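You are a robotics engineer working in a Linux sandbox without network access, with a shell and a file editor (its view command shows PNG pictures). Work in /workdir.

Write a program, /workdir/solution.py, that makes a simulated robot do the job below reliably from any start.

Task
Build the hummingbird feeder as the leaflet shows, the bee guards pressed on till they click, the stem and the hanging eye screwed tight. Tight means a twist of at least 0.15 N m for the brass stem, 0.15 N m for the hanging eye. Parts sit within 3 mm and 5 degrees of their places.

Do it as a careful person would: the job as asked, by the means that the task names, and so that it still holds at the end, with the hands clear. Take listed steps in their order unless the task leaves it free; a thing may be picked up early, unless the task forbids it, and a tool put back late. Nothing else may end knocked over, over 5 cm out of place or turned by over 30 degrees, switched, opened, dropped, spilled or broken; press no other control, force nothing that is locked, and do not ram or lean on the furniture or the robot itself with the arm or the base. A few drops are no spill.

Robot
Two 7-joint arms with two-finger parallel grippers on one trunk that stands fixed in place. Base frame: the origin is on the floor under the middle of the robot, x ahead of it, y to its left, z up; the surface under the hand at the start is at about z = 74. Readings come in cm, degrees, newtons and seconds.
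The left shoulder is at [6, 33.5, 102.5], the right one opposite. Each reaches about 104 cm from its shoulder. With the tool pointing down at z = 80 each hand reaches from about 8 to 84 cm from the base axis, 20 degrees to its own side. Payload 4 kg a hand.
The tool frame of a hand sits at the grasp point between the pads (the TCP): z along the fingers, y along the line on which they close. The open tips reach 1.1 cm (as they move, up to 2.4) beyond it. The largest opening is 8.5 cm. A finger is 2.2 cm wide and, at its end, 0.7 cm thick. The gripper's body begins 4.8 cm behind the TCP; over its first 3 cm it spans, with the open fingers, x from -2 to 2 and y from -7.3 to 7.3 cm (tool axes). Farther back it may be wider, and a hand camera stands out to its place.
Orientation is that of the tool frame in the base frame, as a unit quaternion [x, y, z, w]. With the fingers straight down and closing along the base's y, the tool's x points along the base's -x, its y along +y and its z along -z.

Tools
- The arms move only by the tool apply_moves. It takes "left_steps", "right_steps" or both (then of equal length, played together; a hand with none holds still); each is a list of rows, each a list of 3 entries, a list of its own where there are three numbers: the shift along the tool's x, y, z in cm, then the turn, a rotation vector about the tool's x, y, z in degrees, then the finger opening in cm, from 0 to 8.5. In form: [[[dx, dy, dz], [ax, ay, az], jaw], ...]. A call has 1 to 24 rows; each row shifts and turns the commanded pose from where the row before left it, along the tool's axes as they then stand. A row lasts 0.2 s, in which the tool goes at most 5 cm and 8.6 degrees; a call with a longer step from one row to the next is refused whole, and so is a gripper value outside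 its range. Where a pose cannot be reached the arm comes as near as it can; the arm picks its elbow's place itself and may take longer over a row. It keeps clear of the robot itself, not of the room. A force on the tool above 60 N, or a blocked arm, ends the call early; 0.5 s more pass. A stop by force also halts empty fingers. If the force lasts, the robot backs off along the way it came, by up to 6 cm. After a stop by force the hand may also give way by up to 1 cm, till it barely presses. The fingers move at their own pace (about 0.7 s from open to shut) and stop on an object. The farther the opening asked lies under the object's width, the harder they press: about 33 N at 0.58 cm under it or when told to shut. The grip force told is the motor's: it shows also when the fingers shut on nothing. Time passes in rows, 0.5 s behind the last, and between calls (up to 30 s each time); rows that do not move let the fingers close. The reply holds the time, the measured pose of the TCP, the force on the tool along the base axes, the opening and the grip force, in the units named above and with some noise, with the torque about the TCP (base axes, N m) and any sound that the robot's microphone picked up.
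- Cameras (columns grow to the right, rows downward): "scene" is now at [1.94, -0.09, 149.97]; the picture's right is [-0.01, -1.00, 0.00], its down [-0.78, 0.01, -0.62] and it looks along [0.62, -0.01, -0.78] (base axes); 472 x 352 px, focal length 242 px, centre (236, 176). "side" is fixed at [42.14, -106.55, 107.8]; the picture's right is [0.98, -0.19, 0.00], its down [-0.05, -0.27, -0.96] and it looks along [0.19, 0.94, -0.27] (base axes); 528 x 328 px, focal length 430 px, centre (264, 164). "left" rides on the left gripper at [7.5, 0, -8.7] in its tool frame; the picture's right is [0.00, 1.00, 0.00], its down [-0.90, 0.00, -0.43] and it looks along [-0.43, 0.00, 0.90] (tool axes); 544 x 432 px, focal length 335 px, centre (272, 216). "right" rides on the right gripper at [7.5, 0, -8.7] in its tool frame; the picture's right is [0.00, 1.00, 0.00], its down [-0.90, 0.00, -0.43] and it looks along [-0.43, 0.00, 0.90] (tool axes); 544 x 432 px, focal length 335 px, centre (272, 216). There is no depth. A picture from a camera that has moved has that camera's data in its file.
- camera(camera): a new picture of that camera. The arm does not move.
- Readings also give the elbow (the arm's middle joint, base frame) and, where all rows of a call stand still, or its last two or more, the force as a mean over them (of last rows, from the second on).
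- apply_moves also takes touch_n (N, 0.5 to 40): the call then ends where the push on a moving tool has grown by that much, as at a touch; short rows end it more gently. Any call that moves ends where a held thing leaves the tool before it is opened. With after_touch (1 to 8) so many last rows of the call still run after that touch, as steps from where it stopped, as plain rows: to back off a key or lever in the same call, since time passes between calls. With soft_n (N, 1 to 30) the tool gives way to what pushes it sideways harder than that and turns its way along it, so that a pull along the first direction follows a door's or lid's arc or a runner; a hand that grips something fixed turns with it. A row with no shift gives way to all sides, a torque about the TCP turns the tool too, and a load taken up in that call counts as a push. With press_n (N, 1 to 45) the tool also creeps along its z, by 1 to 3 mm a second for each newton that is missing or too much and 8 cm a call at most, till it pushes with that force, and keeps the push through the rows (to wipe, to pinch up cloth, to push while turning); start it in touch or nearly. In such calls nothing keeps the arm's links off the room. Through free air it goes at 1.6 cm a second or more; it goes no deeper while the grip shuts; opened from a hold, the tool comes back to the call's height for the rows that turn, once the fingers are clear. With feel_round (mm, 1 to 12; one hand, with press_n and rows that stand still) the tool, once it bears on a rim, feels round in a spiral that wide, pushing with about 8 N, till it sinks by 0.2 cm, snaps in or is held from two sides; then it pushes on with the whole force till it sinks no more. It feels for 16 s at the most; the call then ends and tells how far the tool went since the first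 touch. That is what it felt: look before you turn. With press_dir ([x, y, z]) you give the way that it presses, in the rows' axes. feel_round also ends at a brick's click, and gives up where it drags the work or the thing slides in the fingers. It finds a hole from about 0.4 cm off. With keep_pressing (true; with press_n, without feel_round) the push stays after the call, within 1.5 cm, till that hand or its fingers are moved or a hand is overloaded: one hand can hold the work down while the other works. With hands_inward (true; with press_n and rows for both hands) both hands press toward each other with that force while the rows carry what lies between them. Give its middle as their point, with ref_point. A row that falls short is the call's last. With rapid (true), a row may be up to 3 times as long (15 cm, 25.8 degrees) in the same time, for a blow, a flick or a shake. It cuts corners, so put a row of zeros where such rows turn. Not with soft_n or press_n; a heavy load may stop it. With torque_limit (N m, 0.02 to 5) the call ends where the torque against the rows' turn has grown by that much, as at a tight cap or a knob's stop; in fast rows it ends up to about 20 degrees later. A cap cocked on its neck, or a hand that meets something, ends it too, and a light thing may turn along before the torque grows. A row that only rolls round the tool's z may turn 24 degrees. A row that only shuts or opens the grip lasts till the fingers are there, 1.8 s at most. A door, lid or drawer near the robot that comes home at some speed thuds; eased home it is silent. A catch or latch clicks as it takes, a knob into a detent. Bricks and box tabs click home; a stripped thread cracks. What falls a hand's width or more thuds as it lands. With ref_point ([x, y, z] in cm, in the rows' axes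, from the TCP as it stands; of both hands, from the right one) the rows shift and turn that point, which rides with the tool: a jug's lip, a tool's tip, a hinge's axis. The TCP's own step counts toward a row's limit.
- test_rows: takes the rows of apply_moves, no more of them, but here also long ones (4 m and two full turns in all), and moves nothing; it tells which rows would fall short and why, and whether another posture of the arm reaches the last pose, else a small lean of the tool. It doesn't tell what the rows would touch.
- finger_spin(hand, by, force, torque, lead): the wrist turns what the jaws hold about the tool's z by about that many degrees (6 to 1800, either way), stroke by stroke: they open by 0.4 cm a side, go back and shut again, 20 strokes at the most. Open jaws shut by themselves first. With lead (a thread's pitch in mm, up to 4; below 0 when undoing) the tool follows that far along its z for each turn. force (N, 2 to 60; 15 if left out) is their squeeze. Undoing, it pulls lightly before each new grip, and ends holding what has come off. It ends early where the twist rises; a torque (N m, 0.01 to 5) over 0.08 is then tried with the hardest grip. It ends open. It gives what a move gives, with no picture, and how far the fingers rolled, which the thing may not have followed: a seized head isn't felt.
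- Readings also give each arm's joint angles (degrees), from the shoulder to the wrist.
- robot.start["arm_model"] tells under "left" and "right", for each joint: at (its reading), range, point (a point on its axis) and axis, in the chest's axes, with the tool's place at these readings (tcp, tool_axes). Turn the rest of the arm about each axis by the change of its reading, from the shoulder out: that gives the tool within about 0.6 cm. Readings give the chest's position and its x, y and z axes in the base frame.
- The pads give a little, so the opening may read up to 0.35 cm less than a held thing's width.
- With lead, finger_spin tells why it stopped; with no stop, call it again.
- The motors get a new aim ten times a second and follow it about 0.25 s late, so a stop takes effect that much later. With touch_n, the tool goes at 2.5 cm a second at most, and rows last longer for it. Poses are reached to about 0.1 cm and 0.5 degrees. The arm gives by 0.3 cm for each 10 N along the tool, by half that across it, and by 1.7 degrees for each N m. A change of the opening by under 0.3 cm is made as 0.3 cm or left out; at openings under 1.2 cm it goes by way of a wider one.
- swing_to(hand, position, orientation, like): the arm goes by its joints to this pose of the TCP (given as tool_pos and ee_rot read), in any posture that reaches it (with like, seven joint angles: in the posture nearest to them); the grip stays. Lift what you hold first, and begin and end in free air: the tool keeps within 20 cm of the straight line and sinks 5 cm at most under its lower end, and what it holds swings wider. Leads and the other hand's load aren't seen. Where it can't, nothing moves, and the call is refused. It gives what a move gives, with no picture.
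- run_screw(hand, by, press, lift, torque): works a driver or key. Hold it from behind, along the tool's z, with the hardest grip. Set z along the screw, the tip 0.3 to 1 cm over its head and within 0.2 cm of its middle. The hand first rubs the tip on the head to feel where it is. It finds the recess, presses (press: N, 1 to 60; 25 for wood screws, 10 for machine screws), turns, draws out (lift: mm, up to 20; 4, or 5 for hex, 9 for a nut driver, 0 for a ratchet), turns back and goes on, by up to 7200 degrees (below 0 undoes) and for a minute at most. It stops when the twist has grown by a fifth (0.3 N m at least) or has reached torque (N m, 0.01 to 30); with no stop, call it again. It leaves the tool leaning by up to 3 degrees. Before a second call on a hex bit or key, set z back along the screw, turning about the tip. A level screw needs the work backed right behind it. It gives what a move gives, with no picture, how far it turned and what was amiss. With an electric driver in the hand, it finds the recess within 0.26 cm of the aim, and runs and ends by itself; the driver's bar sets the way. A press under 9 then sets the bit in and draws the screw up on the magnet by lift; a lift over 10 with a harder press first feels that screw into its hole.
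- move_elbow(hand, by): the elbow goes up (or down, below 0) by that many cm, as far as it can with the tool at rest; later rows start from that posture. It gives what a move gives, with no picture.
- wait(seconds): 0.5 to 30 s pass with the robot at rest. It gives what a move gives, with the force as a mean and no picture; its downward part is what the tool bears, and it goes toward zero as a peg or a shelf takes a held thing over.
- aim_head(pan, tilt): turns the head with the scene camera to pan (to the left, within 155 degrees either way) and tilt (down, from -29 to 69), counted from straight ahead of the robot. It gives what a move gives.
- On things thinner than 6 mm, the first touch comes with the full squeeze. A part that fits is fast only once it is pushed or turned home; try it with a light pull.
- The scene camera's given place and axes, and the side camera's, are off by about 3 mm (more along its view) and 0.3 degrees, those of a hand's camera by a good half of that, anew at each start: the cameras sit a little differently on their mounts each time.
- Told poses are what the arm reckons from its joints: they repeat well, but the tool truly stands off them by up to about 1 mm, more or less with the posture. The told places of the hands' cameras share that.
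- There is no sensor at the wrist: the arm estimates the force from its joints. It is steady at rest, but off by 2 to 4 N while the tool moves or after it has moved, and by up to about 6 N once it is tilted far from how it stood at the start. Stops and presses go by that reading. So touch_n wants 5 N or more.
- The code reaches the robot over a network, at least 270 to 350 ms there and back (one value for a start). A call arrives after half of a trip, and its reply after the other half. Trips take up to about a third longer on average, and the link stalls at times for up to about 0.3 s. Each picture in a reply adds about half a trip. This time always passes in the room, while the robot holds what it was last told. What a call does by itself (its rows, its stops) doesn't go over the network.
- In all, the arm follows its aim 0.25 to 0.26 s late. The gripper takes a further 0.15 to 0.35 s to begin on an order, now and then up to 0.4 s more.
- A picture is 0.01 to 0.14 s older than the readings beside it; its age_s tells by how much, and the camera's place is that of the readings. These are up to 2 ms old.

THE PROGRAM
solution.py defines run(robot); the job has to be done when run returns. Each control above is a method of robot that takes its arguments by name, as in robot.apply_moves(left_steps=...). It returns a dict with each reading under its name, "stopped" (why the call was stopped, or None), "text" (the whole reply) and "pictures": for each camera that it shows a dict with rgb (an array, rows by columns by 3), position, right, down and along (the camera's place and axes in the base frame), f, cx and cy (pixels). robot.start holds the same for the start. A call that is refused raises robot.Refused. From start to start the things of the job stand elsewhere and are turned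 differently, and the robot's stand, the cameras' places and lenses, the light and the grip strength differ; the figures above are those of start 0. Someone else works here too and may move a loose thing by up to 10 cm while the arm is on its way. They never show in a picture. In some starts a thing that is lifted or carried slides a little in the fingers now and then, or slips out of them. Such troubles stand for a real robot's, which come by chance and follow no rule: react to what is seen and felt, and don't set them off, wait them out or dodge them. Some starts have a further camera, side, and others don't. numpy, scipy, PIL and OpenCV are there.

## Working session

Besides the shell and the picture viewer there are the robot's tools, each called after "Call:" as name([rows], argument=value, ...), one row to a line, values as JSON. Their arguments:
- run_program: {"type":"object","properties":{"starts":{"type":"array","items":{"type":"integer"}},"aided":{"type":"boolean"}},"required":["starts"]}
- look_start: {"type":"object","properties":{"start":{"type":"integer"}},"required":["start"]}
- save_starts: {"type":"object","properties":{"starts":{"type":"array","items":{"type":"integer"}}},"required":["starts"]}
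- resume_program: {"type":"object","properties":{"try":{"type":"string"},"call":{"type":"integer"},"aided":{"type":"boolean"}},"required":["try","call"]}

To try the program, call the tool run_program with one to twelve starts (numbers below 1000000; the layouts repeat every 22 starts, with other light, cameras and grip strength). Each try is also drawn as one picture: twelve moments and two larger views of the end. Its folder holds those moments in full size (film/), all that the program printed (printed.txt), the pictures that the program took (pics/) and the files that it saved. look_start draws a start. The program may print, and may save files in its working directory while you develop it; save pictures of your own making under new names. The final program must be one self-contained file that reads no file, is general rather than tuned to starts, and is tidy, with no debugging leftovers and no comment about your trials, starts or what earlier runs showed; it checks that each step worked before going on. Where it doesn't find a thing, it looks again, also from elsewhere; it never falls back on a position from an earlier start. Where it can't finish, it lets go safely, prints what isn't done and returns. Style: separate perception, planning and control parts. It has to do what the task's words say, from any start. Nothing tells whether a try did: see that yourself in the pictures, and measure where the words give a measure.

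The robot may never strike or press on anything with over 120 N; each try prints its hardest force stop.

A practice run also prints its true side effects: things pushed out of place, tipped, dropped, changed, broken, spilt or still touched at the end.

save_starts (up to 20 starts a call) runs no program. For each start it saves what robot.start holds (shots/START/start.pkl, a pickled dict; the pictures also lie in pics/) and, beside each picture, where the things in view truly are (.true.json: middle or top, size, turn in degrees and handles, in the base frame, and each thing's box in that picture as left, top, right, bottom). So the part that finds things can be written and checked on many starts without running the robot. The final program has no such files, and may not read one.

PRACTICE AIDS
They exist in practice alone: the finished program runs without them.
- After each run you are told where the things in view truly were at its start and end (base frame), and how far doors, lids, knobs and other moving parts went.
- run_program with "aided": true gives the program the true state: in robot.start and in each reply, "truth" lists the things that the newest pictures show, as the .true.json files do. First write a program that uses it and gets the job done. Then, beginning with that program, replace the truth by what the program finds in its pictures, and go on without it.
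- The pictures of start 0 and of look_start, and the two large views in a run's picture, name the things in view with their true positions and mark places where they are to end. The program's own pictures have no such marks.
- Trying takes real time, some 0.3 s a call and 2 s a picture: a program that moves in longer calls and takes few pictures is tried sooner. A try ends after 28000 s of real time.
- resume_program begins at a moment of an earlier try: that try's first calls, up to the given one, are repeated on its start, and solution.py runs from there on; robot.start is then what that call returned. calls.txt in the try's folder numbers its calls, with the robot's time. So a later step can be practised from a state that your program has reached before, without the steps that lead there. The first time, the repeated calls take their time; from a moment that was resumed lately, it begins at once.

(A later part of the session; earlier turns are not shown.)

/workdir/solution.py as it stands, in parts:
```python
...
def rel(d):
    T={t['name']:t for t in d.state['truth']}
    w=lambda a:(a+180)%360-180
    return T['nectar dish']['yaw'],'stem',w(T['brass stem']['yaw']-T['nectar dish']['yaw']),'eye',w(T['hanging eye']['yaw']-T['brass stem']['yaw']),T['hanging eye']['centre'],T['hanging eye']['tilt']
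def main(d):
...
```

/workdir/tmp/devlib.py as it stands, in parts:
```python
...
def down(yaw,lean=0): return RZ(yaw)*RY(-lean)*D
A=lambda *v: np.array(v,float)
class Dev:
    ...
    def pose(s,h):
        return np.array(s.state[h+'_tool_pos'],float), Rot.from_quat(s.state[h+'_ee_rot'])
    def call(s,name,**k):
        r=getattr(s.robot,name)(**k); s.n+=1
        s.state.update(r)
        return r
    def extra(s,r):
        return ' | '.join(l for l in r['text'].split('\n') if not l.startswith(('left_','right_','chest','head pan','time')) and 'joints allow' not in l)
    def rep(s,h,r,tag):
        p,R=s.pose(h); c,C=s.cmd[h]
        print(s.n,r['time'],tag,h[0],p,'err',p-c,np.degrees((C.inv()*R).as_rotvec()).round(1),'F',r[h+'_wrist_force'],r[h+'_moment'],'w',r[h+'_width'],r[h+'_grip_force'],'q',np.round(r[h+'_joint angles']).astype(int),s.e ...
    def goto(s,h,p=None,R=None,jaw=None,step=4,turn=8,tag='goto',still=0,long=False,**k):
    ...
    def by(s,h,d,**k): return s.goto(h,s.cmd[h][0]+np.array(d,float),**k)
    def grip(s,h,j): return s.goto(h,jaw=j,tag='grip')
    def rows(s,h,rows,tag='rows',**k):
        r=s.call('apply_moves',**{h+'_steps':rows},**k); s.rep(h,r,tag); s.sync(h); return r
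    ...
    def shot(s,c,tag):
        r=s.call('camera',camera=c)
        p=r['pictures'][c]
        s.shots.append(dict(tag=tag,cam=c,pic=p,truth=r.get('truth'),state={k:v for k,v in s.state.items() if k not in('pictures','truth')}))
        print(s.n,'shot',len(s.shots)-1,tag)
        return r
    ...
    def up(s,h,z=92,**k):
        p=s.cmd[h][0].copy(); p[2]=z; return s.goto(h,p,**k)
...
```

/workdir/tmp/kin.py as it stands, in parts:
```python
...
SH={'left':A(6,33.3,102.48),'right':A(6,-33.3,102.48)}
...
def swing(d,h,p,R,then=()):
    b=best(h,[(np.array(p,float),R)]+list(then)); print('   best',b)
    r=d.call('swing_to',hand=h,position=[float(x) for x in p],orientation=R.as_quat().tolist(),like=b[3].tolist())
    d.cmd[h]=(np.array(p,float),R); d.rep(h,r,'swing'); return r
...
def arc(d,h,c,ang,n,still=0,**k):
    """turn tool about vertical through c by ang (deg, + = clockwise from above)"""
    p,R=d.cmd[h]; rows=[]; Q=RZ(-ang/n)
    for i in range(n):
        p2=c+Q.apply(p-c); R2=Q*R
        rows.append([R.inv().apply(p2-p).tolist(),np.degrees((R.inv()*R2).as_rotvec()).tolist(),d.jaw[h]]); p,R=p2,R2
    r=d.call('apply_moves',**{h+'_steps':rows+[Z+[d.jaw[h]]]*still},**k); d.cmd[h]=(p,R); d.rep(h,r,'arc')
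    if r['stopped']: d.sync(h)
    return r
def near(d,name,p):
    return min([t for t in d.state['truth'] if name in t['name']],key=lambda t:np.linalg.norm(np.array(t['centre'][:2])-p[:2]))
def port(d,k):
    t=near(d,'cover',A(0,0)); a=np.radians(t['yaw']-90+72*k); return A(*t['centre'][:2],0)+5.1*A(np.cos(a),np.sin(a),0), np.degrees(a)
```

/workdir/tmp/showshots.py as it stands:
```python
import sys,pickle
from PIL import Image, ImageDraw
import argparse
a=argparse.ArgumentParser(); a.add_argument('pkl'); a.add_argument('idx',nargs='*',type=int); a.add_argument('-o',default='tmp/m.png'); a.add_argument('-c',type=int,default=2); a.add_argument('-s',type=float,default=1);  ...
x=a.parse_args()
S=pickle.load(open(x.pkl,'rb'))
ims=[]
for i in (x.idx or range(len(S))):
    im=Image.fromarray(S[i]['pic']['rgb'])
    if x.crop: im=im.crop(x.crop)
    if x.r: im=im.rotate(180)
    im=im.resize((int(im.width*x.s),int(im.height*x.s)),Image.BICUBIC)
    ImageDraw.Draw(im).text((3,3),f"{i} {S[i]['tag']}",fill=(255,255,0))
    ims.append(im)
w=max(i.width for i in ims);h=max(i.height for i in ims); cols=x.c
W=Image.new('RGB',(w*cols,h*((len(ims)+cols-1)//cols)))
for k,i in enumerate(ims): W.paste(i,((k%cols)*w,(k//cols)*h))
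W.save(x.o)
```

```bash
cd /workdir; cut -c1-190 runs/017_start0/printed.txt | grep -v " grip l" | head -80;  python3 tmp/showshots.py runs/017_start0/shots.pkl 1 2 3 4 5 6 7 8 18 -r -c 3
```

```text
1 614.3 goto l [50.06 28.02 91.95] err [ 0.06  0.02 -0.05] [-0.1  0.2 -0.1] F [0.0, -0.6, -2.0] [-0.08, -0.19, -0.28] w 2.21 32.7 q [-25  28 -25 103 -11  50 -90] 
2 615.8 goto l [50.09 28.01 92.01] err [0.09 0.01 0.01] [-0.2 -0.1  0.3] F [-0.3, 1.0, -0.7] [-0.28, -0.28, -0.14] w 2.21 32.4 q [  -7   27  -19   98   10   57 -105] 
3 618.3 goto l [50.12 26.46 87.37] err [ 0.12 -0.02  0.03] [-0.2  0.  -0.2] F [-1.2, 0.3, 1.4] [-0.33, 0.05, -0.16] w 2.21 33.0 q [  37   54    1   85   43   86 -147] 
4 shot 0 up
5 shot 1 up
{'name': 'hanging eye', 'centre': [50.1, 27.9, 88.6], 'size': [3.9, 2.2, 5.3], 'yaw': -179.0, 'tilt': 1, 'foot_top_z': [86.0, 91.3]}
6 620.6 goto l [50.1  26.42 76.37] err [ 0.1  -0.06  0.03] [-0.2  0.1 -0.2] F [-1.5, 0.0, 0.7] [-0.3, 0.07, -0.17] w 2.21 32.9 q [  37   66    1   82   43   79 -154] 
7 622.3 goto l [50.05 26.46 76.19] err [ 0.05 -0.02  1.35] [ 0.   0.1 -0.2] F [-1.0, 0.1, 1.5] [-0.29, 0.13, -0.1] w 2.21 32.8 q [  37   66    2   82   43   78 -154] stopped in row 4 (left h
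{'name': 'hanging eye', 'centre': [50.1, 27.9, 77.5], 'size': [3.9, 2.2, 5.3], 'yaw': -179.0, 'tilt': 1, 'foot_top_z': [74.8, 80.1]}
8 shot 2 down
{'name': 'hanging eye', 'centre': [50.4, 27.7, 76.6], 'size': [3.9, 2.2, 5.3], 'yaw': 179.0, 'tilt': 0, 'foot_top_z': [74.0, 79.3]}
10 626.4 goto l [50.09 21.45 79.39] err [0.09 0.06 0.02] [ 0.   0.1 -0.2] F [-0.9, -0.2, 1.6] [-0.25, 0.1, -0.02] w 4.59 0.1 q [  41   65    1   76   40   86 -151] 
11 627.8 goto l [50.01 21.44 90.01] err [0.01 0.05 0.01] [-0.1 -0.2 -0.1] F [-1.6, 0.7, 0.5] [-0.22, 0.02, -0.28] w 4.59 0.1 q [  41   54    0   76   40   94 -145] 
{'name': 'hanging eye', 'centre': [50.4, 27.7, 76.6], 'size': [3.9, 2.2, 5.3], 'yaw': 179.0, 'tilt': 0, 'foot_top_z': [74.0, 79.3]}
12 630.2 goto l [50.47 27.66 88.12] err [ 0.07 -0.04  0.12] [-0.3 -0.   0. ] F [-0.7, -0.1, -1.0] [-0.22, -0.17, -0.13] w 4.59 0.1 q [  -6   31  -19  100   12   50 -108] 
13 633.4 goto l [50.49 27.74 88.09] err [0.09 0.04 0.09] [-0.1  0.2  0.2] F [0.1, -0.1, -0.6] [-0.11, -0.09, 0.03] w 4.59 0.1 q [-21  37 -43 100  29  55 -33] 
14 shot 3 standing
15 636.3 goto l [50.51 27.7  76.75] err [0.11 0.   0.  ] [-0.1  0.1  0.1] F [-0.3, -0.1, 0.7] [-0.14, -0.08, -0.03] w 4.59 0.0 q [-16  47 -34 105  40  40 -42] 
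16 shot 4 at
18 shot 5 held
{'name': 'hanging eye', 'centre': [50.4, 27.7, 76.6], 'size': [3.9, 2.2, 5.3], 'yaw': 179.0, 'tilt': 0, 'foot_top_z': [74.0, 79.3]}
19 641.4 goto l [50.42 27.72 96.02] err [0.02 0.02 0.02] [-0.1  0.2  0.1] F [0.0, 0.0, -1.5] [-0.21, -0.04, -0.11] w 2.21 32.7 q [-24  31 -47  92  24  67 -28] 
20 644.1 goto l [57.5  -5.37 96.  ] err [ 0.   -0.07  0.  ] [-0.1  0.2  0.1] F [-1.5, -0.4, -1.2] [-0.12, -0.24, -0.13] w 2.21 32.7 q [ 25  55 -38  42  31  90 -50] 
21 shot 6 over
22 646.4 goto l [57.52 -5.3  92.38] err [0.02 0.   0.08] [-0.1  0.2  0.1] F [0.6, -0.2, -0.6] [-0.07, -0.07, -0.14] w 2.21 32.8 q [ 24  56 -38  47  31  84 -51] 
23 647.4 goto l [57.72 -5.32 92.38] err [ 0.02 -0.02  0.08] [-0.1  0.2  0.1] F [-1.1, -0.8, -1.1] [-0.07, -0.28, -0.15] w 2.21 33.1 q [ 24  57 -38  46  31  84 -50] 
(37.0, 'stem', 16.0, 'eye', 126.0, [57.6, -5.3, 92.3], 0)
24 651.2 goto l [57.68 -5.31 91.38] err [-0.02 -0.01  0.68] [0.  0.1 0.1] F [-1.3, 1.2, 0.8] [-0.27, -0.18, -0.12] w 2.21 32.2 q [ 24  57 -37  47  31  83 -51] stopped in row 15 (left hand): 
(37.0, 'stem', 16.0, 'eye', 126.0, [57.6, -5.3, 91.3], 0)
25 shot 7 on
26 657.2 rows l [57.68 -5.32 90.89] err [-0.02 -0.02 -0.49] [  -0.7   -0.4 -179.7] F [-1.3, 0.7, 6.1] [0.09, 0.03, -0.12] w 2.21 32.6 q [ 19  63 -60  48  51  88 121] 
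(35.0, 'stem', 16.0, 'eye', -52.0, [57.8, -5.3, 90.8], 0)
28 662.6 rows l [57.69 -5.34 90.39] err [ 0.01 -0.02 -0.5 ] [  0.4   0.  179.4] F [-0.5, -0.2, 0.5] [-0.08, -0.03, -0.14] w 4.79 0.0 q [ 57  62  64  51 -52  90 -13] 
29 shot 8 back
(35.0, 'stem', 16.0, 'eye', -52.0, [57.8, -5.4, 90.8], 0)
31 670.5 rows l [57.78 -5.42 90.33] err [ 0.09 -0.08 -0.06] [  -0.4   -0.2 -179.7] F [0.7, -0.4, 6.6] [-0.01, 0.11, -0.03] w 2.21 32.5 q [ 45  53  23  50 -19  79 153] 
(33.0, 'stem', 17.0, 'eye', 129.0, [57.7, -5.4, 90.7], 0)
33 676.5 rows l [57.68 -5.34 89.92] err [-0.1   0.08 -0.41] [  0.7   0.4 180. ] F [-0.5, 0.7, 0.1] [-0.15, 0.0, -0.25] w 4.79 0.1 q [ 56  60  57  51 -47  87 -15] 
34 shot 9 back
(33.0, 'stem', 17.0, 'eye', 129.0, [57.7, -5.3, 90.7], 0)
36 685.4 rows l [57.7  -5.35 89.94] err [ 0.02 -0.01  0.02] [  0.   -0.  179.9] F [-1.1, 0.6, 5.6] [-0.03, -0.01, 0.0] w 2.21 32.7 q [ 42  53  16  50 -13  78 150] 
(33.0, 'stem', 16.0, 'eye', -50.0, [57.7, -5.4, 90.7], 0)
38 691.1 rows l [57.67 -5.35 89.56] err [-0.03  0.   -0.38] [ -0.2   0.2 179.9] F [-0.3, 0.1, -0.3] [-0.09, -0.07, -0.03] w 4.75 0.1 q [ 56  61  60  52 -49  87 -14] 
39 shot 10 back
(33.0, 'stem', 17.0, 'eye', -55.0, [57.8, -5.5, 90.7], 0)
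41 699.0 rows l [57.8  -5.46 89.87] err [ 0.13 -0.11  0.31] [  -0.4   -0.4 -179.7] F [0.2, -1.0, 6.7] [-0.09, -0.14, -0.01] w 2.15 32.6 q [ 43  53  18  50 -15  78 151] 
(33.0, 'stem', 16.0, 'eye', 125.0, [57.7, -5.5, 90.6], 0)
43 705.4 rows l [57.71 -5.29 89.35] err [-0.09  0.17 -0.52] [  0.2   0.2 179.8] F [0.4, -1.6, 0.1] [0.2, 0.02, 0.03] w 4.88 0.4 q [ 58  63  65  52 -54  89 -12] 
44 shot 11 back
(33.0, 'stem', 16.0, 'eye', 125.0, [57.7, -5.4, 90.6], 0)
46 713.3 rows l [57.68 -5.4  89.4 ] err [-0.03 -0.11  0.05] [  -0.4   -0.4 -179.8] F [-3.2, -0.2, 6.2] [-0.16, -0.16, -0.01] w 4.88 32.8 q [ 46  54  25  52 -21  78 154] 
(33.0, 'stem', 16.0, 'eye', 125.0, [57.8, -5.4, 90.6], 0)
48 719.1 rows l [57.7  -5.29 88.9 ] err [ 0.02  0.11 -0.5 ] [  0.4   0.5 179.7] F [-0.5, -0.9, 0.7] [0.04, -0.14, -0.06] w 4.88 0.7 q [ 56  61  59  52 -49  86 -14] 
49 shot 12 back
(33.0, 'stem', 16.0, 'eye', 125.0, [57.8, -5.4, 90.6], 0)
51 726.4 rows l [57.71 -5.42 88.91] err [ 0.01 -0.13  0.01] [  -0.2   -0.2 -179.8] F [-0.6, -1.3, 5.3] [0.04, 0.03, 0.08] w 4.88 29.1 q [ 43  54  18  52 -14  76 151] 
(33.0, 'stem', 16.0, 'eye', 125.0, [57.8, -5.4, 90.6], 0)
53 732.4 rows l [57.73 -5.29 88.43] err [ 0.02  0.13 -0.48] [  0.2   0.2 179.7] F [-0.1, -0.8, -0.1] [-0.02, -0.07, -0.14] w 4.88 2.9 q [ 58  63  65  53 -54  88 -12] 
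54 shot 13 back
(33.0, 'stem', 16.0, 'eye', 125.0, [57.8, -5.4, 90.6], 0)
56 739.8 rows l [57.74 -5.44 88.43] err [ 0.01 -0.15  0.  ] [  -0.2   -0.2 -179.8] F [-0.6, -1.2, 6.4] [-0.08, 0.12, -0.09] w 4.88 30.0 q [ 46  54  24  52 -20  76 154] 
(33.0, 'stem', 16.0, 'eye', 125.0, [57.8, -5.4, 90.6], 0)
58 745.7 rows l [57.83 -5.34 88.36] err [ 0.09  0.1  -0.07] [ -0.2  -0.4 180. ] F [0.1, -0.3, 5.2] [-0.1, 0.01, -0.01] w 4.88 2.8 q [ 56  61  58  53 -48  85 -14] 
59 shot 14 back
(33.0, 'stem', 16.0, 'eye', -69.0, [57.8, -5.4, 90.7], 0)
61 753.2 rows l [57.75 -5.41 88.34] err [-0.08 -0.07 -0.02] [ -0.4  -0.2 179.7] F [-2.6, -0.1, 6.3] [-0.31, 0.0, -0.07] w 4.88 30.5 q [ 42  54  16  52 -14  76 150] 
(33.0, 'stem', 16.0, 'eye', 168.0, [57.8, -5.4, 90.6], 0)
63 759.3 rows l [57.76 -5.33 88.39] err [0.01 0.08 0.05] [  -0.     0.  -179.5] F [-0.8, 0.3, 7.0] [0.01, -0.05, -0.01] w 4.88 1.9 q [ 57  62  60  53 -50  86 -13] 
64 shot 15 back
(33.0, 'stem', 17.0, 'eye', -17.0, [57.8, -5.4, 90.7], 0)
66 766.6 rows l [57.74 -5.44 88.36] err [-0.02 -0.11 -0.03] [  0.2   0.2 179.5] F [-0.7, 1.2, 4.8] [-0.25, 0.04, -0.11] w 4.88 30.2 q [ 44  54  18  52 -15  76 151] 
(33.0, 'stem', 16.0, 'eye', -161.0, [57.8, -5.4, 90.6], 0)
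68 772.5 rows l [57.79 -5.31 88.4 ] err [0.05 0.13 0.04] [  -0.    -0.2 -179.3] F [1.1, 1.1, 5.8] [-0.16, -0.08, -0.08] w 4.88 2.8 q [ 58  64  67  53 -56  89 -10] 
69 shot 16 back
(34.0, 'stem', 16.0, 'eye', 14.0, [57.7, -5.3, 90.7], 0)
71 779.8 rows l [57.73 -5.43 88.35] err [-0.06 -0.12 -0.05] [  0.    0.2 179.4] F [-1.8, 0.7, 5.4] [-0.27, 0.0, 0.03] w 4.88 30.1 q [ 47  55  27  52 -23  77 155] 
(33.0, 'stem', 16.0, 'eye', -144.0, [57.8, -5.3, 90.6], 0)
73 785.9 rows l [57.83 -5.3  88.38] err [0.1  0.13 0.03] [   0.5   -0.4 -179.7] F [-0.5, 0.4, 5.7] [-0.02, -0.2, 0.06] w 4.88 2.5 q [ 58  64  67  53 -56  88 -11] 
74 shot 17 back
(33.0, 'stem', 17.0, 'eye', 31.0, [57.8, -5.3, 90.7], 0)
```

View /workdir/tmp/m.png

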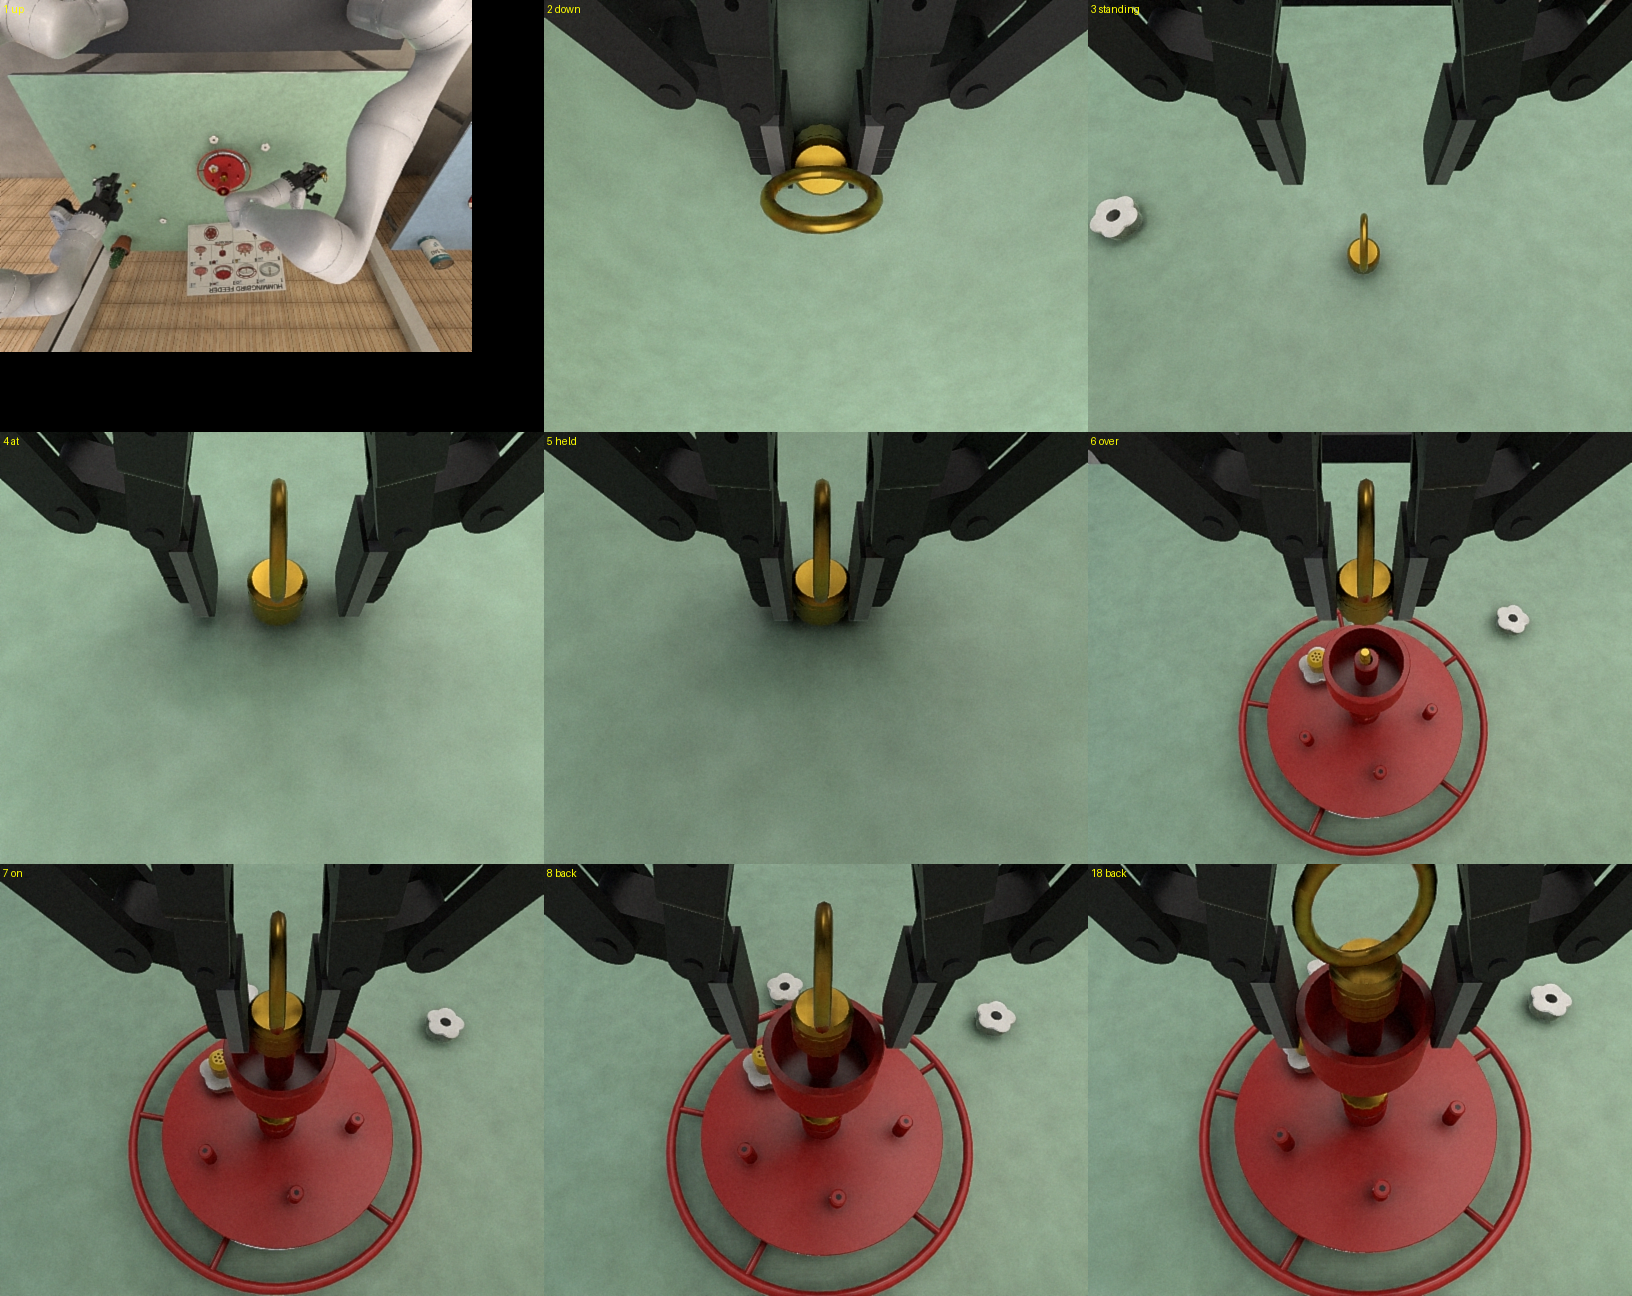

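```bash
cd /workdir; cut -c1-230 runs/017_start0/printed.txt | sed -n '27,50p'
```

```text
22 646.4 goto l [57.52 -5.3  92.38] err [0.02 0.   0.08] [-0.1  0.2  0.1] F [0.6, -0.2, -0.6] [-0.07, -0.07, -0.14] w 2.21 32.8 q [ 24  56 -38  47  31  84 -51] 
23 647.4 goto l [57.72 -5.32 92.38] err [ 0.02 -0.02  0.08] [-0.1  0.2  0.1] F [-1.1, -0.8, -1.1] [-0.07, -0.28, -0.15] w 2.21 33.1 q [ 24  57 -38  46  31  84 -50] 
(37.0, 'stem', 16.0, 'eye', 126.0, [57.6, -5.3, 92.3], 0)
24 651.2 goto l [57.68 -5.31 91.38] err [-0.02 -0.01  0.68] [0.  0.1 0.1] F [-1.3, 1.2, 0.8] [-0.27, -0.18, -0.12] w 2.21 32.2 q [ 24  57 -37  47  31  83 -51] stopped in row 15 (left hand): the force on the tool changed by as much
(37.0, 'stem', 16.0, 'eye', 126.0, [57.6, -5.3, 91.3], 0)
25 shot 7 on
26 657.2 rows l [57.68 -5.32 90.89] err [-0.02 -0.02 -0.49] [  -0.7   -0.4 -179.7] F [-1.3, 0.7, 6.1] [0.09, 0.03, -0.12] w 2.21 32.6 q [ 19  63 -60  48  51  88 121] 
(35.0, 'stem', 16.0, 'eye', -52.0, [57.8, -5.3, 90.8], 0)
27 659.3 grip l [57.68 -5.33 90.89] err [ 0.   -0.01  0.  ] [0.  0.  0.1] F [-0.3, -0.4, 0.1] [0.0, -0.06, -0.13] w 4.79 0.0 q [ 19  63 -60  48  51  88 122] 
28 662.6 rows l [57.69 -5.34 90.39] err [ 0.01 -0.02 -0.5 ] [  0.4   0.  179.4] F [-0.5, -0.2, 0.5] [-0.08, -0.03, -0.14] w 4.79 0.0 q [ 57  62  64  51 -52  90 -13] 
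29 shot 8 back
30 665.0 grip l [57.7  -5.34 90.42] err [0.01 0.   0.03] [ 0.1 -0.1  0.1] F [-0.5, -0.2, 0.6] [0.03, -0.04, -0.14] w 2.21 33.1 q [ 57  62  64  51 -52  90 -13] 
(35.0, 'stem', 16.0, 'eye', -52.0, [57.8, -5.4, 90.8], 0)
31 670.5 rows l [57.78 -5.42 90.33] err [ 0.09 -0.08 -0.06] [  -0.4   -0.2 -179.7] F [0.7, -0.4, 6.6] [-0.01, 0.11, -0.03] w 2.21 32.5 q [ 45  53  23  50 -19  79 153] 
(33.0, 'stem', 17.0, 'eye', 129.0, [57.7, -5.4, 90.7], 0)
32 672.5 grip l [57.78 -5.41 90.33] err [0.   0.01 0.  ] [0.  0.  0.1] F [-0.4, 0.1, 0.7] [-0.09, 0.16, -0.06] w 4.79 0.1 q [ 45  53  23  50 -19  79 153] 
33 676.5 rows l [57.68 -5.34 89.92] err [-0.1   0.08 -0.41] [  0.7   0.4 180. ] F [-0.5, 0.7, 0.1] [-0.15, 0.0, -0.25] w 4.79 0.1 q [ 56  60  57  51 -47  87 -15] 
34 shot 9 back
35 679.8 grip l [57.69 -5.34 89.99] err [0.01 0.   0.07] [0.  0.1 0. ] F [-1.2, 0.7, 3.0] [-0.05, -0.08, -0.22] w 2.21 32.6 q [ 56  60  57  51 -47  87 -15] 
(33.0, 'stem', 17.0, 'eye', 129.0, [57.7, -5.3, 90.7], 0)
36 685.4 rows l [57.7  -5.35 89.94] err [ 0.02 -0.01  0.02] [  0.   -0.  179.9] F [-1.1, 0.6, 5.6] [-0.03, -0.01, 0.0] w 2.21 32.7 q [ 42  53  16  50 -13  78 150] 
(33.0, 'stem', 16.0, 'eye', -50.0, [57.7, -5.4, 90.7], 0)
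37 687.3 grip l [57.69 -5.36 89.93] err [-0.01 -0.01 -0.01] [-0.1  0.1 -0. ] F [0.2, -0.7, -0.2] [-0.05, 0.02, -0.05] w 4.75 0.0 q [ 42  53  16  50 -13  78 150] 
38 691.1 rows l [57.67 -5.35 89.56] err [-0.03  0.   -0.38] [ -0.2   0.2 179.9] F [-0.3, 0.1, -0.3] [-0.09, -0.07, -0.03] w 4.75 0.1 q [ 56  61  60  52 -49  87 -14] 
```

```bash
cd /workdir; sed -n 264,268p runs/017_start0/calls.txt; cat tmp/devlib.py tmp/kin.py > solution.py; cat >> solution.py <<'E'
def rel(d):
    T={t['name']:t for t in d.state['truth']}
    w=lambda a:(a+180)%360-180
    return T['nectar dish']['yaw'],'stem',w(T['brass stem']['yaw']-T['nectar dish']['yaw']),'eye',w(T['hanging eye']['yaw']-T['brass stem']['yaw']),T['hanging eye']['centre'],T['hanging eye']['tilt']
def main(d):
    h='left'
    d.by(h,[0,0,-0.9],step=0.15); print(rel(d)); d.by(h,[0,0,0.4]); d.grip(h,4.5); print(rel(d)); C=A(*near(d,'dish',A(0,0))['centre'][:2],0); d.goto(h,C+[0,0,92.4]); d.shot(h,'flat')
    y0=rel(d)[0]
    for k in range(14):
        r=d.call('apply_moves',left_steps=[Z+[0],[[0,0,.4],[0,0,0],0]]+[[[0,0,0],[0,0,22.5],0]]*8+[Z+[0]]*2); d.rep(h,r,'turn')
        r=d.call('apply_moves',left_steps=[[[0,0,-.4],[0,0,0],0],Z+[4.5]]+[[[0,0,0],[0,0,-22.5],4.5]]*8); d.rep(h,r,'back'); print(rel(d))
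        if abs(rel(d)[0]-y0)>20: break
        y0=rel(d)[0]
    d.shot(h,'seated')
    C=A(*near(d,'dish',A(0,0))['centre'][:2],0)
    angs=[(port(d,k)[1]+36+180)%360-180 for k in range(5)]; a=min(angs,key=lambda a:abs(a+90))
    g='right'; u=A(np.cos(np.radians(a)),np.sin(np.radians(a)),0); R=down(a+180,35)
    P=C+u*5.6+[0,0,77.75]-R.apply([1.1,0,2.4])
    d.grip(g,0)
    swing(d,g,P+u*6+[0,0,8],R,[(P,R)])
    d.goto(g,P+[0,0,3]); d.by(g,[0,0,-3.5],step=0.2,touch_n=5)
    d.rows(g,[Z+[0]]*6,press_n=20,press_dir=R.inv().apply([0,0,-1]).tolist(),keep_pressing=True); print(rel(d))
    d.grip(h,0)
    for k in range(14):
        r=d.call('apply_moves',left_steps=[[[0,0,0],[0,0,2.5],0]]*2+[Z+[0]]*3); d.rep(h,r,'tight'); print(rel(d))
    d.shot(h,'tight'); d.grip(h,4.5); print(rel(d))
E
```

```text
264 646.4 s apply_moves
265 647.4 s apply_moves
266 651.2 s apply_moves
267 651.5 s camera
268 657.2 s apply_moves
```

Call:
resume_program(try="017_start0", call=266, aided=true)

```text
start 0: the program ran to its end; ended at 785 s after 46 calls; force stops 0; side effects: feeder cover is still touched; picture: runs/018_start0/film.png
truly, at the start (base frame, cm): nectar dish middle [68.1, -3.5, 77.2], turned 57.0 degrees; perch ring middle [65.4, 23.5, 74.8], turned -76.0 degrees; feeder cover middle [63.2, -29.7, 75.4], turned -166.0 degrees; flower middle [47.5, 9.9, 74.6], turned 104.0 degrees; flower middle [86.9, -34.9, 74.6], turned 130.0 degrees; flower middle [63.2, -57.0, 74.6], turned 154.0 degrees; flower middle [44.2, -8.5, 74.6], turned 125.0 degrees; flower middle [48.7, -30.1, 74.6], turned -152.0 degrees; ant moat middle [34.6, 16.3, 75.4], turned 140.0 degrees; bee guard middle [73.7, -46.7, 74.8], turned 88.0 degrees; bee guard middle [46.8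, -52.6, 74.8], turned 72.0 degrees; bee guard middle [68.8, -46.7, 74.8], turned 77.0 degrees; bee guard middle [65.1, -42.8, 74.8], turned -21.0 degrees; bee guard middle [46.0, -42.7, 74.8], turned 141.0 degrees; brass stem middle [42.9, 18.3, 75.0], turned -52.0 degrees; hanging eye middle [43.8, 37.4, 74.8], turned -132.0 degrees
truly, at the end (base frame, cm): nectar dish middle [58.1, -5.5, 77.2], turned -125.0 degrees; perch ring middle [58.0, -5.4, 76.3], turned 104.0 degrees; feeder cover middle [58.1, -5.6, 78.3], turned 12.0 degrees; flower middle [47.5, 9.9, 74.6], turned 104.0 degrees; flower middle [86.9, -34.9, 74.6], turned 130.0 degrees; flower middle [63.2, -57.0, 74.6], turned 154.0 degrees; flower middle [44.2, -8.5, 74.6], turned 125.0 degrees; flower middle [60.1, -0.9, 78.4], turned 48.0 degrees; ant moat middle [58.1, -5.6, 86.4], turned -40.0 degrees; bee guard middle [73.7, -46.7, 74.8], turned 88.0 degrees; bee guard middle [46.8, -52.6, 74.8], turned 72.0 degrees; bee guard middle [68.8, -46.7, 74.8], turned 77.0 degrees; bee guard middle [65.1, -42.8, 74.8], turned -21.0 degrees; bee guard middle [60.1, -0.9, 79.8], turned -22.0 degrees; brass stem middle [58.1, -5.5, 84.1], turned -119.0 degrees; hanging eye middle [58.1, -5.5, 90.4], turned -60.0 degrees
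] 
(-119.0, 'stem', 16.0, 'eye', 85.0, [57.7, -5.3, 90.4], 0)
35 766.2 tight l [57.62 -5.3  92.42] err [0.02 0.   0.02] [-0.3  0.2 24.4] F [1.9, 0.2, 1.4] [-0.28, -0.16, 0.33] w 0.49 29.7 q [ 55  58  56  49 -45  89   8] 
(-119.0, 'stem', 15.0, 'eye', 81.0, [57.7, -5.3, 90.4], 0)
36 768.1 tight l [57.62 -5.3  92.43] err [0.02 0.   0.03] [-0.1  0.4 29.2] F [3.1, -0.1, 1.7] [-0.26, -0.19, 0.33] w 0.49 30.0 q [ 55  58  55  49 -44  88  13] 
(-120.0, 'stem', 15.0, 'eye', 78.0, [57.7, -5.3, 90.4], 0)
37 770.1 tight l [57.63 -5.32 92.44] err [ 0.03 -0.02  0.04] [-0.3  0.4 34.4] F [4.7, -0.6, 1.9] [-0.4, 0.03, 0.38] w 0.53 30.0 q [ 55  58  56  49 -45  89  18] 
(-120.0, 'stem', 13.0, 'eye', 75.0, [57.8, -5.4, 90.4], 0)
38 771.9 tight l [57.66 -5.36 92.44] err [ 0.06 -0.06  0.04] [-0.2  0.4 39.1] F [3.7, -1.5, 0.8] [-0.31, -0.18, 0.45] w 0.53 30.1 q [ 55  58  55  49 -44  88  23] 
(-121.0, 'stem', 12.0, 'eye', 72.0, [57.8, -5.4, 90.4], 0)
39 773.6 tight l [57.68 -5.37 92.45] err [ 0.08 -0.07  0.05] [-0.5  0.4 43.8] F [4.7, -1.9, 1.6] [-0.34, -0.14, 0.45] w 0.53 30.6 q [ 54  58  54  49 -44  88  27] 
(-121.0, 'stem', 11.0, 'eye', 69.0, [57.8, -5.4, 90.4], 0)
40 775.5 tight l [57.66 -5.41 92.47] err [ 0.06 -0.11  0.07] [-0.5  0.5 48.8] F [4.7, -2.7, 1.8] [-0.35, -0.2, 0.53] w 0.56 30.8 q [ 54  57  53  49 -43  88  32] 
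(-122.0, 'stem', 10.0, 'eye', 66.0, [57.8, -5.5, 90.5], 1)
41 777.3 tight l [57.66 -5.38 92.46] err [ 0.06 -0.08  0.06] [-0.5  0.5 53.8] F [5.5, -3.7, 1.3] [-0.32, 0.0, 0.64] w 0.59 30.9 q [ 54  57  52  49 -42  88  37] 
(-122.0, 'stem', 9.0, 'eye', 64.0, [57.8, -5.5, 90.5], 1)
42 779.1 tight l [57.65 -5.41 92.48] err [ 0.05 -0.11  0.08] [-0.7  0.4 58.7] F [5.7, -3.6, 2.2] [-0.32, -0.03, 0.62] w 0.69 31.9 q [ 53  57  51  49 -41  88  41] 
(-123.0, 'stem', 8.0, 'eye', 63.0, [57.8, -5.5, 90.5], 1)
43 781.0 tight l [57.65 -5.41 92.48] err [ 0.05 -0.11  0.08] [-0.8  0.3 63.9] F [6.4, -3.0, 2.3] [-0.4, 0.19, 0.66] w 0.76 32.9 q [ 53  57  50  48 -40  87  46] 
(-124.0, 'stem', 7.0, 'eye', 61.0, [57.8, -5.6, 90.5], 1)
44 782.8 tight l [57.7  -5.41 92.47] err [ 0.1  -0.11  0.07] [-0.6  0.  68.7] F [4.7, -1.9, 2.4] [-0.49, 0.05, 0.69] w 0.79 33.0 q [ 53  57  50  48 -41  88  51] 
(-125.0, 'stem', 7.0, 'eye', 59.0, [57.9, -5.6, 90.5], 1)
45 shot 2 tight
46 785.3 grip l [57.69 -5.41 92.47] err [ 0.09 -0.11  0.07] [-0.7  0.1 68.5] F [0.0, -0.3, -0.2] [-0.05, -0.08, -0.03] w 4.49 0.0 q [ 53  57  50  48 -41  88  51] 
(-125.0, 'stem', 6.0, 'eye', 59.0, [58.1, -5.5, 90.4], 0)
```

```bash
cd /workdir; cut -c1-190 runs/018_start0/printed.txt | grep -v " back l" | sed 's/err.*F /F /' | head -80
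```

```text
1 653.4 goto l [57.68 -5.34 90.92] F [-1.2, 1.6, 7.1] [-0.22, -0.08, -0.04] w 2.21 32.7 q [ 24  57 -37  48  31  82 -51] 
(37.0, 'stem', 16.0, 'eye', 126.0, [57.6, -5.3, 90.8], 0)
2 655.2 goto l [57.68 -5.35 90.92] F [0.0, 1.0, 3.1] [-0.32, -0.13, -0.03] w 2.21 32.5 q [ 24  57 -37  48  31  82 -51] 
3 656.8 grip l [57.67 -5.32 90.83] F [-0.1, -0.3, 0.3] [-0.25, -0.06, -0.02] w 4.52 0.1 q [ 24  57 -37  48  31  82 -51] 
(37.0, 'stem', 16.0, 'eye', 126.0, [57.6, -5.3, 90.8], 0)
4 657.9 goto l [57.56 -5.32 92.3 ] F [-0.9, 0.3, 0.0] [-0.12, -0.12, -0.1] w 4.52 0.1 q [ 24  56 -37  46  30  84 -50] 
5 shot 0 flat
6 663.8 turn l [57.58 -5.36 92.25] F [-0.7, -1.8, 2.9] [0.18, 0.0, 0.06] w 0.49 30.4 q [ 18  64 -66  46  55  92 121] 
(36.0, 'stem', 16.0, 'eye', -52.0, [57.6, -5.4, 90.8], 0)
8 673.1 turn l [57.54 -5.4  92.26] F [1.5, -1.9, 3.6] [-0.02, 0.16, -0.11] w 0.49 30.2 q [ 19  63 -63  46  53  91 121] 
(33.0, 'stem', 16.0, 'eye', 131.0, [57.5, -5.4, 90.7], 0)
10 682.2 turn l [57.51 -5.33 92.26] F [-2.1, 1.5, 4.6] [-0.08, 0.04, -0.05] w 0.49 31.2 q [ 19  63 -63  46  52  91 121] 
(32.0, 'stem', 17.0, 'eye', -49.0, [57.7, -5.3, 90.7], 0)
12 691.5 turn l [57.57 -5.48 92.25] F [1.2, -2.1, 4.7] [0.11, 0.09, -0.03] w 0.49 30.2 q [ 19  63 -63  46  52  91 121] 
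(30.0, 'stem', 16.0, 'eye', 134.0, [57.5, -5.3, 90.6], 0)
14 701.1 turn l [57.52 -5.34 92.27] F [-1.8, -0.3, 4.7] [0.0, 0.08, -0.01] w 0.49 30.6 q [ 19  63 -63  46  52  91 121] 
(29.0, 'stem', 16.0, 'eye', -45.0, [57.7, -5.4, 90.6], 0)
16 710.1 turn l [57.63 -5.42 92.24] F [0.0, -1.9, 3.7] [0.04, -0.09, 0.01] w 0.49 29.8 q [ 19  63 -63  46  52  91 122] 
(28.0, 'stem', 16.0, 'eye', 136.0, [57.6, -5.3, 90.5], 0)
18 719.4 turn l [57.6  -5.38 92.27] F [-0.1, -1.6, 5.5] [0.08, -0.03, -0.04] w 0.43 29.7 q [ 19  63 -63  46  52  91 121] 
(27.0, 'stem', 16.0, 'eye', -43.0, [57.6, -5.3, 90.5], 0)
20 728.6 turn l [57.58 -5.39 92.23] F [0.0, -1.4, 3.6] [0.0, -0.02, -0.06] w 0.43 29.9 q [ 19  63 -63  46  52  91 121] 
(26.0, 'stem', 16.0, 'eye', 138.0, [57.6, -5.3, 90.4], 0)
22 737.7 turn l [57.57 -5.4  92.37] F [0.3, -1.5, 7.1] [-0.07, 0.0, 0.02] w 0.43 29.8 q [ 19  63 -62  46  52  91 121] 
(-118.0, 'stem', 15.0, 'eye', 103.0, [57.6, -5.4, 90.4], 0)
24 shot 1 seated
25 744.2 grip r [ 45.02 -34.95  98.03] F [-0.3, -1.1, 0.3] [-0.07, -0.08, 0.02] w 0.0 26.7 q [ -28   18  -33  101   11   64 -107] 
   best (np.float64(22.0), np.float64(26.645203730003686), np.float64(10.0), array([-13.02,  33.81, -17.57, 107.46, -42.36,  36.2 , -73.83]))
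26 747.8 swing r [ 54.1  -16.9   88.35] F [-2.9, -0.3, -0.5] [0.01, -0.2, -0.15] w 0.0 27.1 q [-14  34 -18 107 -42  36 -74] 
27 749.0 goto r [ 55.8  -11.21  83.33] F [-1.4, 0.6, -0.2] [-0.12, -0.12, -0.14] w 0.0 26.5 q [ -7  42 -20 105 -45  27 -74] 
28 753.3 goto r [ 55.87 -11.21  80.39] F [-1.1, -0.9, 2.0] [0.17, -0.13, -0.13] w 0.0 27.0 q [ -8  46 -22 106 -47  23 -70] stopped in row 17 (right hand
29 755.3 rows r [ 55.9  -11.2   80.36] F [-5.4, -3.7, 20.1] [0.18, -0.08, -0.06] w 0.0 22.9 q [ -9  47 -22 106 -47  22 -69] 
(-118.0, 'stem', 16.0, 'eye', 102.0, [57.6, -5.4, 90.4], 0)
30 757.1 grip l [57.52 -5.33 92.4 ] F [-1.0, -1.9, 1.1] [-0.16, -0.21, -0.03] w 0.43 29.6 q [ 56  60  61  49 -49  91 -15] 
31 758.9 tight l [57.53 -5.31 92.4 ] F [0.9, -0.1, 2.0] [-0.29, -0.1, -0.01] w 0.49 30.2 q [ 56  59  60  49 -48  90 -10] 
(-118.0, 'stem', 15.0, 'eye', 99.0, [57.7, -5.3, 90.4], 0)
32 760.8 tight l [57.55 -5.29 92.4 ] F [1.8, -0.7, 1.5] [-0.17, -0.07, 0.17] w 0.49 30.0 q [ 56  59  59  50 -48  90  -5] 
(-118.0, 'stem', 15.0, 'eye', 95.0, [57.7, -5.3, 90.4], 0)
33 762.6 tight l [57.57 -5.29 92.41] F [2.0, -0.4, 1.7] [-0.19, -0.02, 0.24] w 0.49 29.9 q [ 56  59  58  49 -47  90  -1] 
(-119.0, 'stem', 16.0, 'eye', 90.0, [57.7, -5.3, 90.4], 0)
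34 764.4 tight l [57.59 -5.29 92.42] F [1.4, -1.4, 1.6] [-0.1, -0.13, 0.3] w 0.49 30.0 q [ 55  58  57  49 -46  89   4] 
(-119.0, 'stem', 16.0, 'eye', 85.0, [57.7, -5.3, 90.4], 0)
35 766.2 tight l [57.62 -5.3  92.42] F [1.9, 0.2, 1.4] [-0.28, -0.16, 0.33] w 0.49 29.7 q [ 55  58  56  49 -45  89   8] 
(-119.0, 'stem', 15.0, 'eye', 81.0, [57.7, -5.3, 90.4], 0)
36 768.1 tight l [57.62 -5.3  92.43] F [3.1, -0.1, 1.7] [-0.26, -0.19, 0.33] w 0.49 30.0 q [ 55  58  55  49 -44  88  13] 
(-120.0, 'stem', 15.0, 'eye', 78.0, [57.7, -5.3, 90.4], 0)
37 770.1 tight l [57.63 -5.32 92.44] F [4.7, -0.6, 1.9] [-0.4, 0.03, 0.38] w 0.53 30.0 q [ 55  58  56  49 -45  89  18] 
(-120.0, 'stem', 13.0, 'eye', 75.0, [57.8, -5.4, 90.4], 0)
38 771.9 tight l [57.66 -5.36 92.44] F [3.7, -1.5, 0.8] [-0.31, -0.18, 0.45] w 0.53 30.1 q [ 55  58  55  49 -44  88  23] 
(-121.0, 'stem', 12.0, 'eye', 72.0, [57.8, -5.4, 90.4], 0)
39 773.6 tight l [57.68 -5.37 92.45] F [4.7, -1.9, 1.6] [-0.34, -0.14, 0.45] w 0.53 30.6 q [ 54  58  54  49 -44  88  27] 
(-121.0, 'stem', 11.0, 'eye', 69.0, [57.8, -5.4, 90.4], 0)
40 775.5 tight l [57.66 -5.41 92.47] F [4.7, -2.7, 1.8] [-0.35, -0.2, 0.53] w 0.56 30.8 q [ 54  57  53  49 -43  88  32] 
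(-122.0, 'stem', 10.0, 'eye', 66.0, [57.8, -5.5, 90.5], 1)
41 777.3 tight l [57.66 -5.38 92.46] F [5.5, -3.7, 1.3] [-0.32, 0.0, 0.64] w 0.59 30.9 q [ 54  57  52  49 -42  88  37] 
(-122.0, 'stem', 9.0, 'eye', 64.0, [57.8, -5.5, 90.5], 1)
42 779.1 tight l [57.65 -5.41 92.48] F [5.7, -3.6, 2.2] [-0.32, -0.03, 0.62] w 0.69 31.9 q [ 53  57  51  49 -41  88  41] 
(-123.0, 'stem', 8.0, 'eye', 63.0, [57.8, -5.5, 90.5], 1)
43 781.0 tight l [57.65 -5.41 92.48] F [6.4, -3.0, 2.3] [-0.4, 0.19, 0.66] w 0.76 32.9 q [ 53  57  50  48 -40  87  46] 
(-124.0, 'stem', 7.0, 'eye', 61.0, [57.8, -5.6, 90.5], 1)
44 782.8 tight l [57.7  -5.41 92.47] F [4.7, -1.9, 2.4] [-0.49, 0.05, 0.69] w 0.79 33.0 q [ 53  57  50  48 -41  88  51] 
(-125.0, 'stem', 7.0, 'eye', 59.0, [57.9, -5.6, 90.5], 1)
45 shot 2 tight
46 785.3 grip l [57.69 -5.41 92.47] F [0.0, -0.3, -0.2] [-0.05, -0.08, -0.03] w 4.49 0.0 q [ 53  57  50  48 -41  88  51] 
(-125.0, 'stem', 6.0, 'eye', 59.0, [58.1, -5.5, 90.4], 0)
```

```bash
cd /workdir; cat tmp/devlib.py tmp/kin.py > solution.py; cat >> solution.py <<'E'
def main(d):
    d.rep=lambda h,r,tag: print('      ',tag,r['time'],d.extra(r)) if d.extra(r) else None
    T0={i:t for i,t in enumerate(d.state['truth'])}
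    todo=[t for t in d.state['truth'] if any(n in t['name'] for n in('flower','guard','moat','cover','stem','eye'))]
    n=0
    for t in todo:
        c=A(*t['centre'][:2],0); h='left' if c[1]>0 else 'right'; sg=1 if h=='left' else -1
        if not 38<np.linalg.norm((c-SH[h])[:2])<68: continue
        name=t['name']; n+=1
        if n>8: break
        jaw,z={'flower':(4.4,76.7),'bee guard':(3,76.9),'ant moat':(6.6,77.5),'feeder cover':(4.2,77.4),'brass stem':(3,76.75),'hanging eye':(5,76.6)}[name]
        yaw=90 if name not in('brass stem','hanging eye') else (t['yaw']-(90 if 'eye' in name else 0))%180
        d.up(h,92); d.goto(h,R=down(60)); d.goto(h,c+[0,0,88],down(yaw),jaw=jaw); d.call('camera',camera=h)
        t2=near(d,name,c)
        if np.linalg.norm(np.array(t2['centre'])-t['centre'])>0.3: print('MOVED',name,t['centre'],t2['centre'],d.state['time'])
        c=A(*t2['centre'][:2],0)
        if 'eye' in name: c-=1.85*A(np.cos(np.radians(t2['yaw']-90)),np.sin(np.radians(t2['yaw']-90)),0); jaw=3.4
        d.goto(h,c+[0,0,88],jaw=jaw); d.goto(h,c+[0,0,z],step=2); t3=near(d,name,c)
        if np.linalg.norm(np.array(t3['centre'])-t2['centre'])>0.3: print('MOVED LATE',name,t2['centre'],t3['centre']); continue
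        d.grip(h,0); log=[]
        def off():
            p,R=d.pose(h); ts=[t for t in d.state['truth'] if t['name']==name]; t=min(ts,key=lambda t:np.linalg.norm(np.array(t['centre'])-p)); log.append((R.inv().apply(np.array(t['centre'])-p),t['tilt'],d.state[h+'_width'],d.state['time'],t['centre']))
        off()
        for p in(c+[0,0,z+4],c+[0,0,92],A(52,sg*5,92),c+[0,0,92],c+[0,0,z+2]):
            r=d.goto(h,p,step=2.5); off()
            if r['stopped']: break
        bad=max(np.linalg.norm(l[0]-log[0][0]) for l in log)>0.17 or max(abs(l[1]-log[0][1]) for l in log)>1
        print(name,'grip',d.state[h+'_grip_force'],'BAD' if bad else 'ok')
        if bad:
            for l in log: print('   ',*l)
            d.call('wait',seconds=1); d.call('camera',camera=h); off(); print('   ',*log[-1])
        d.goto(h,c+[0,0,z],step=0.4,touch_n=5); d.grip(h,jaw); d.up(h,92); d.goto(h,[48,sg*35,95])
E
```

```text
(no output)
```

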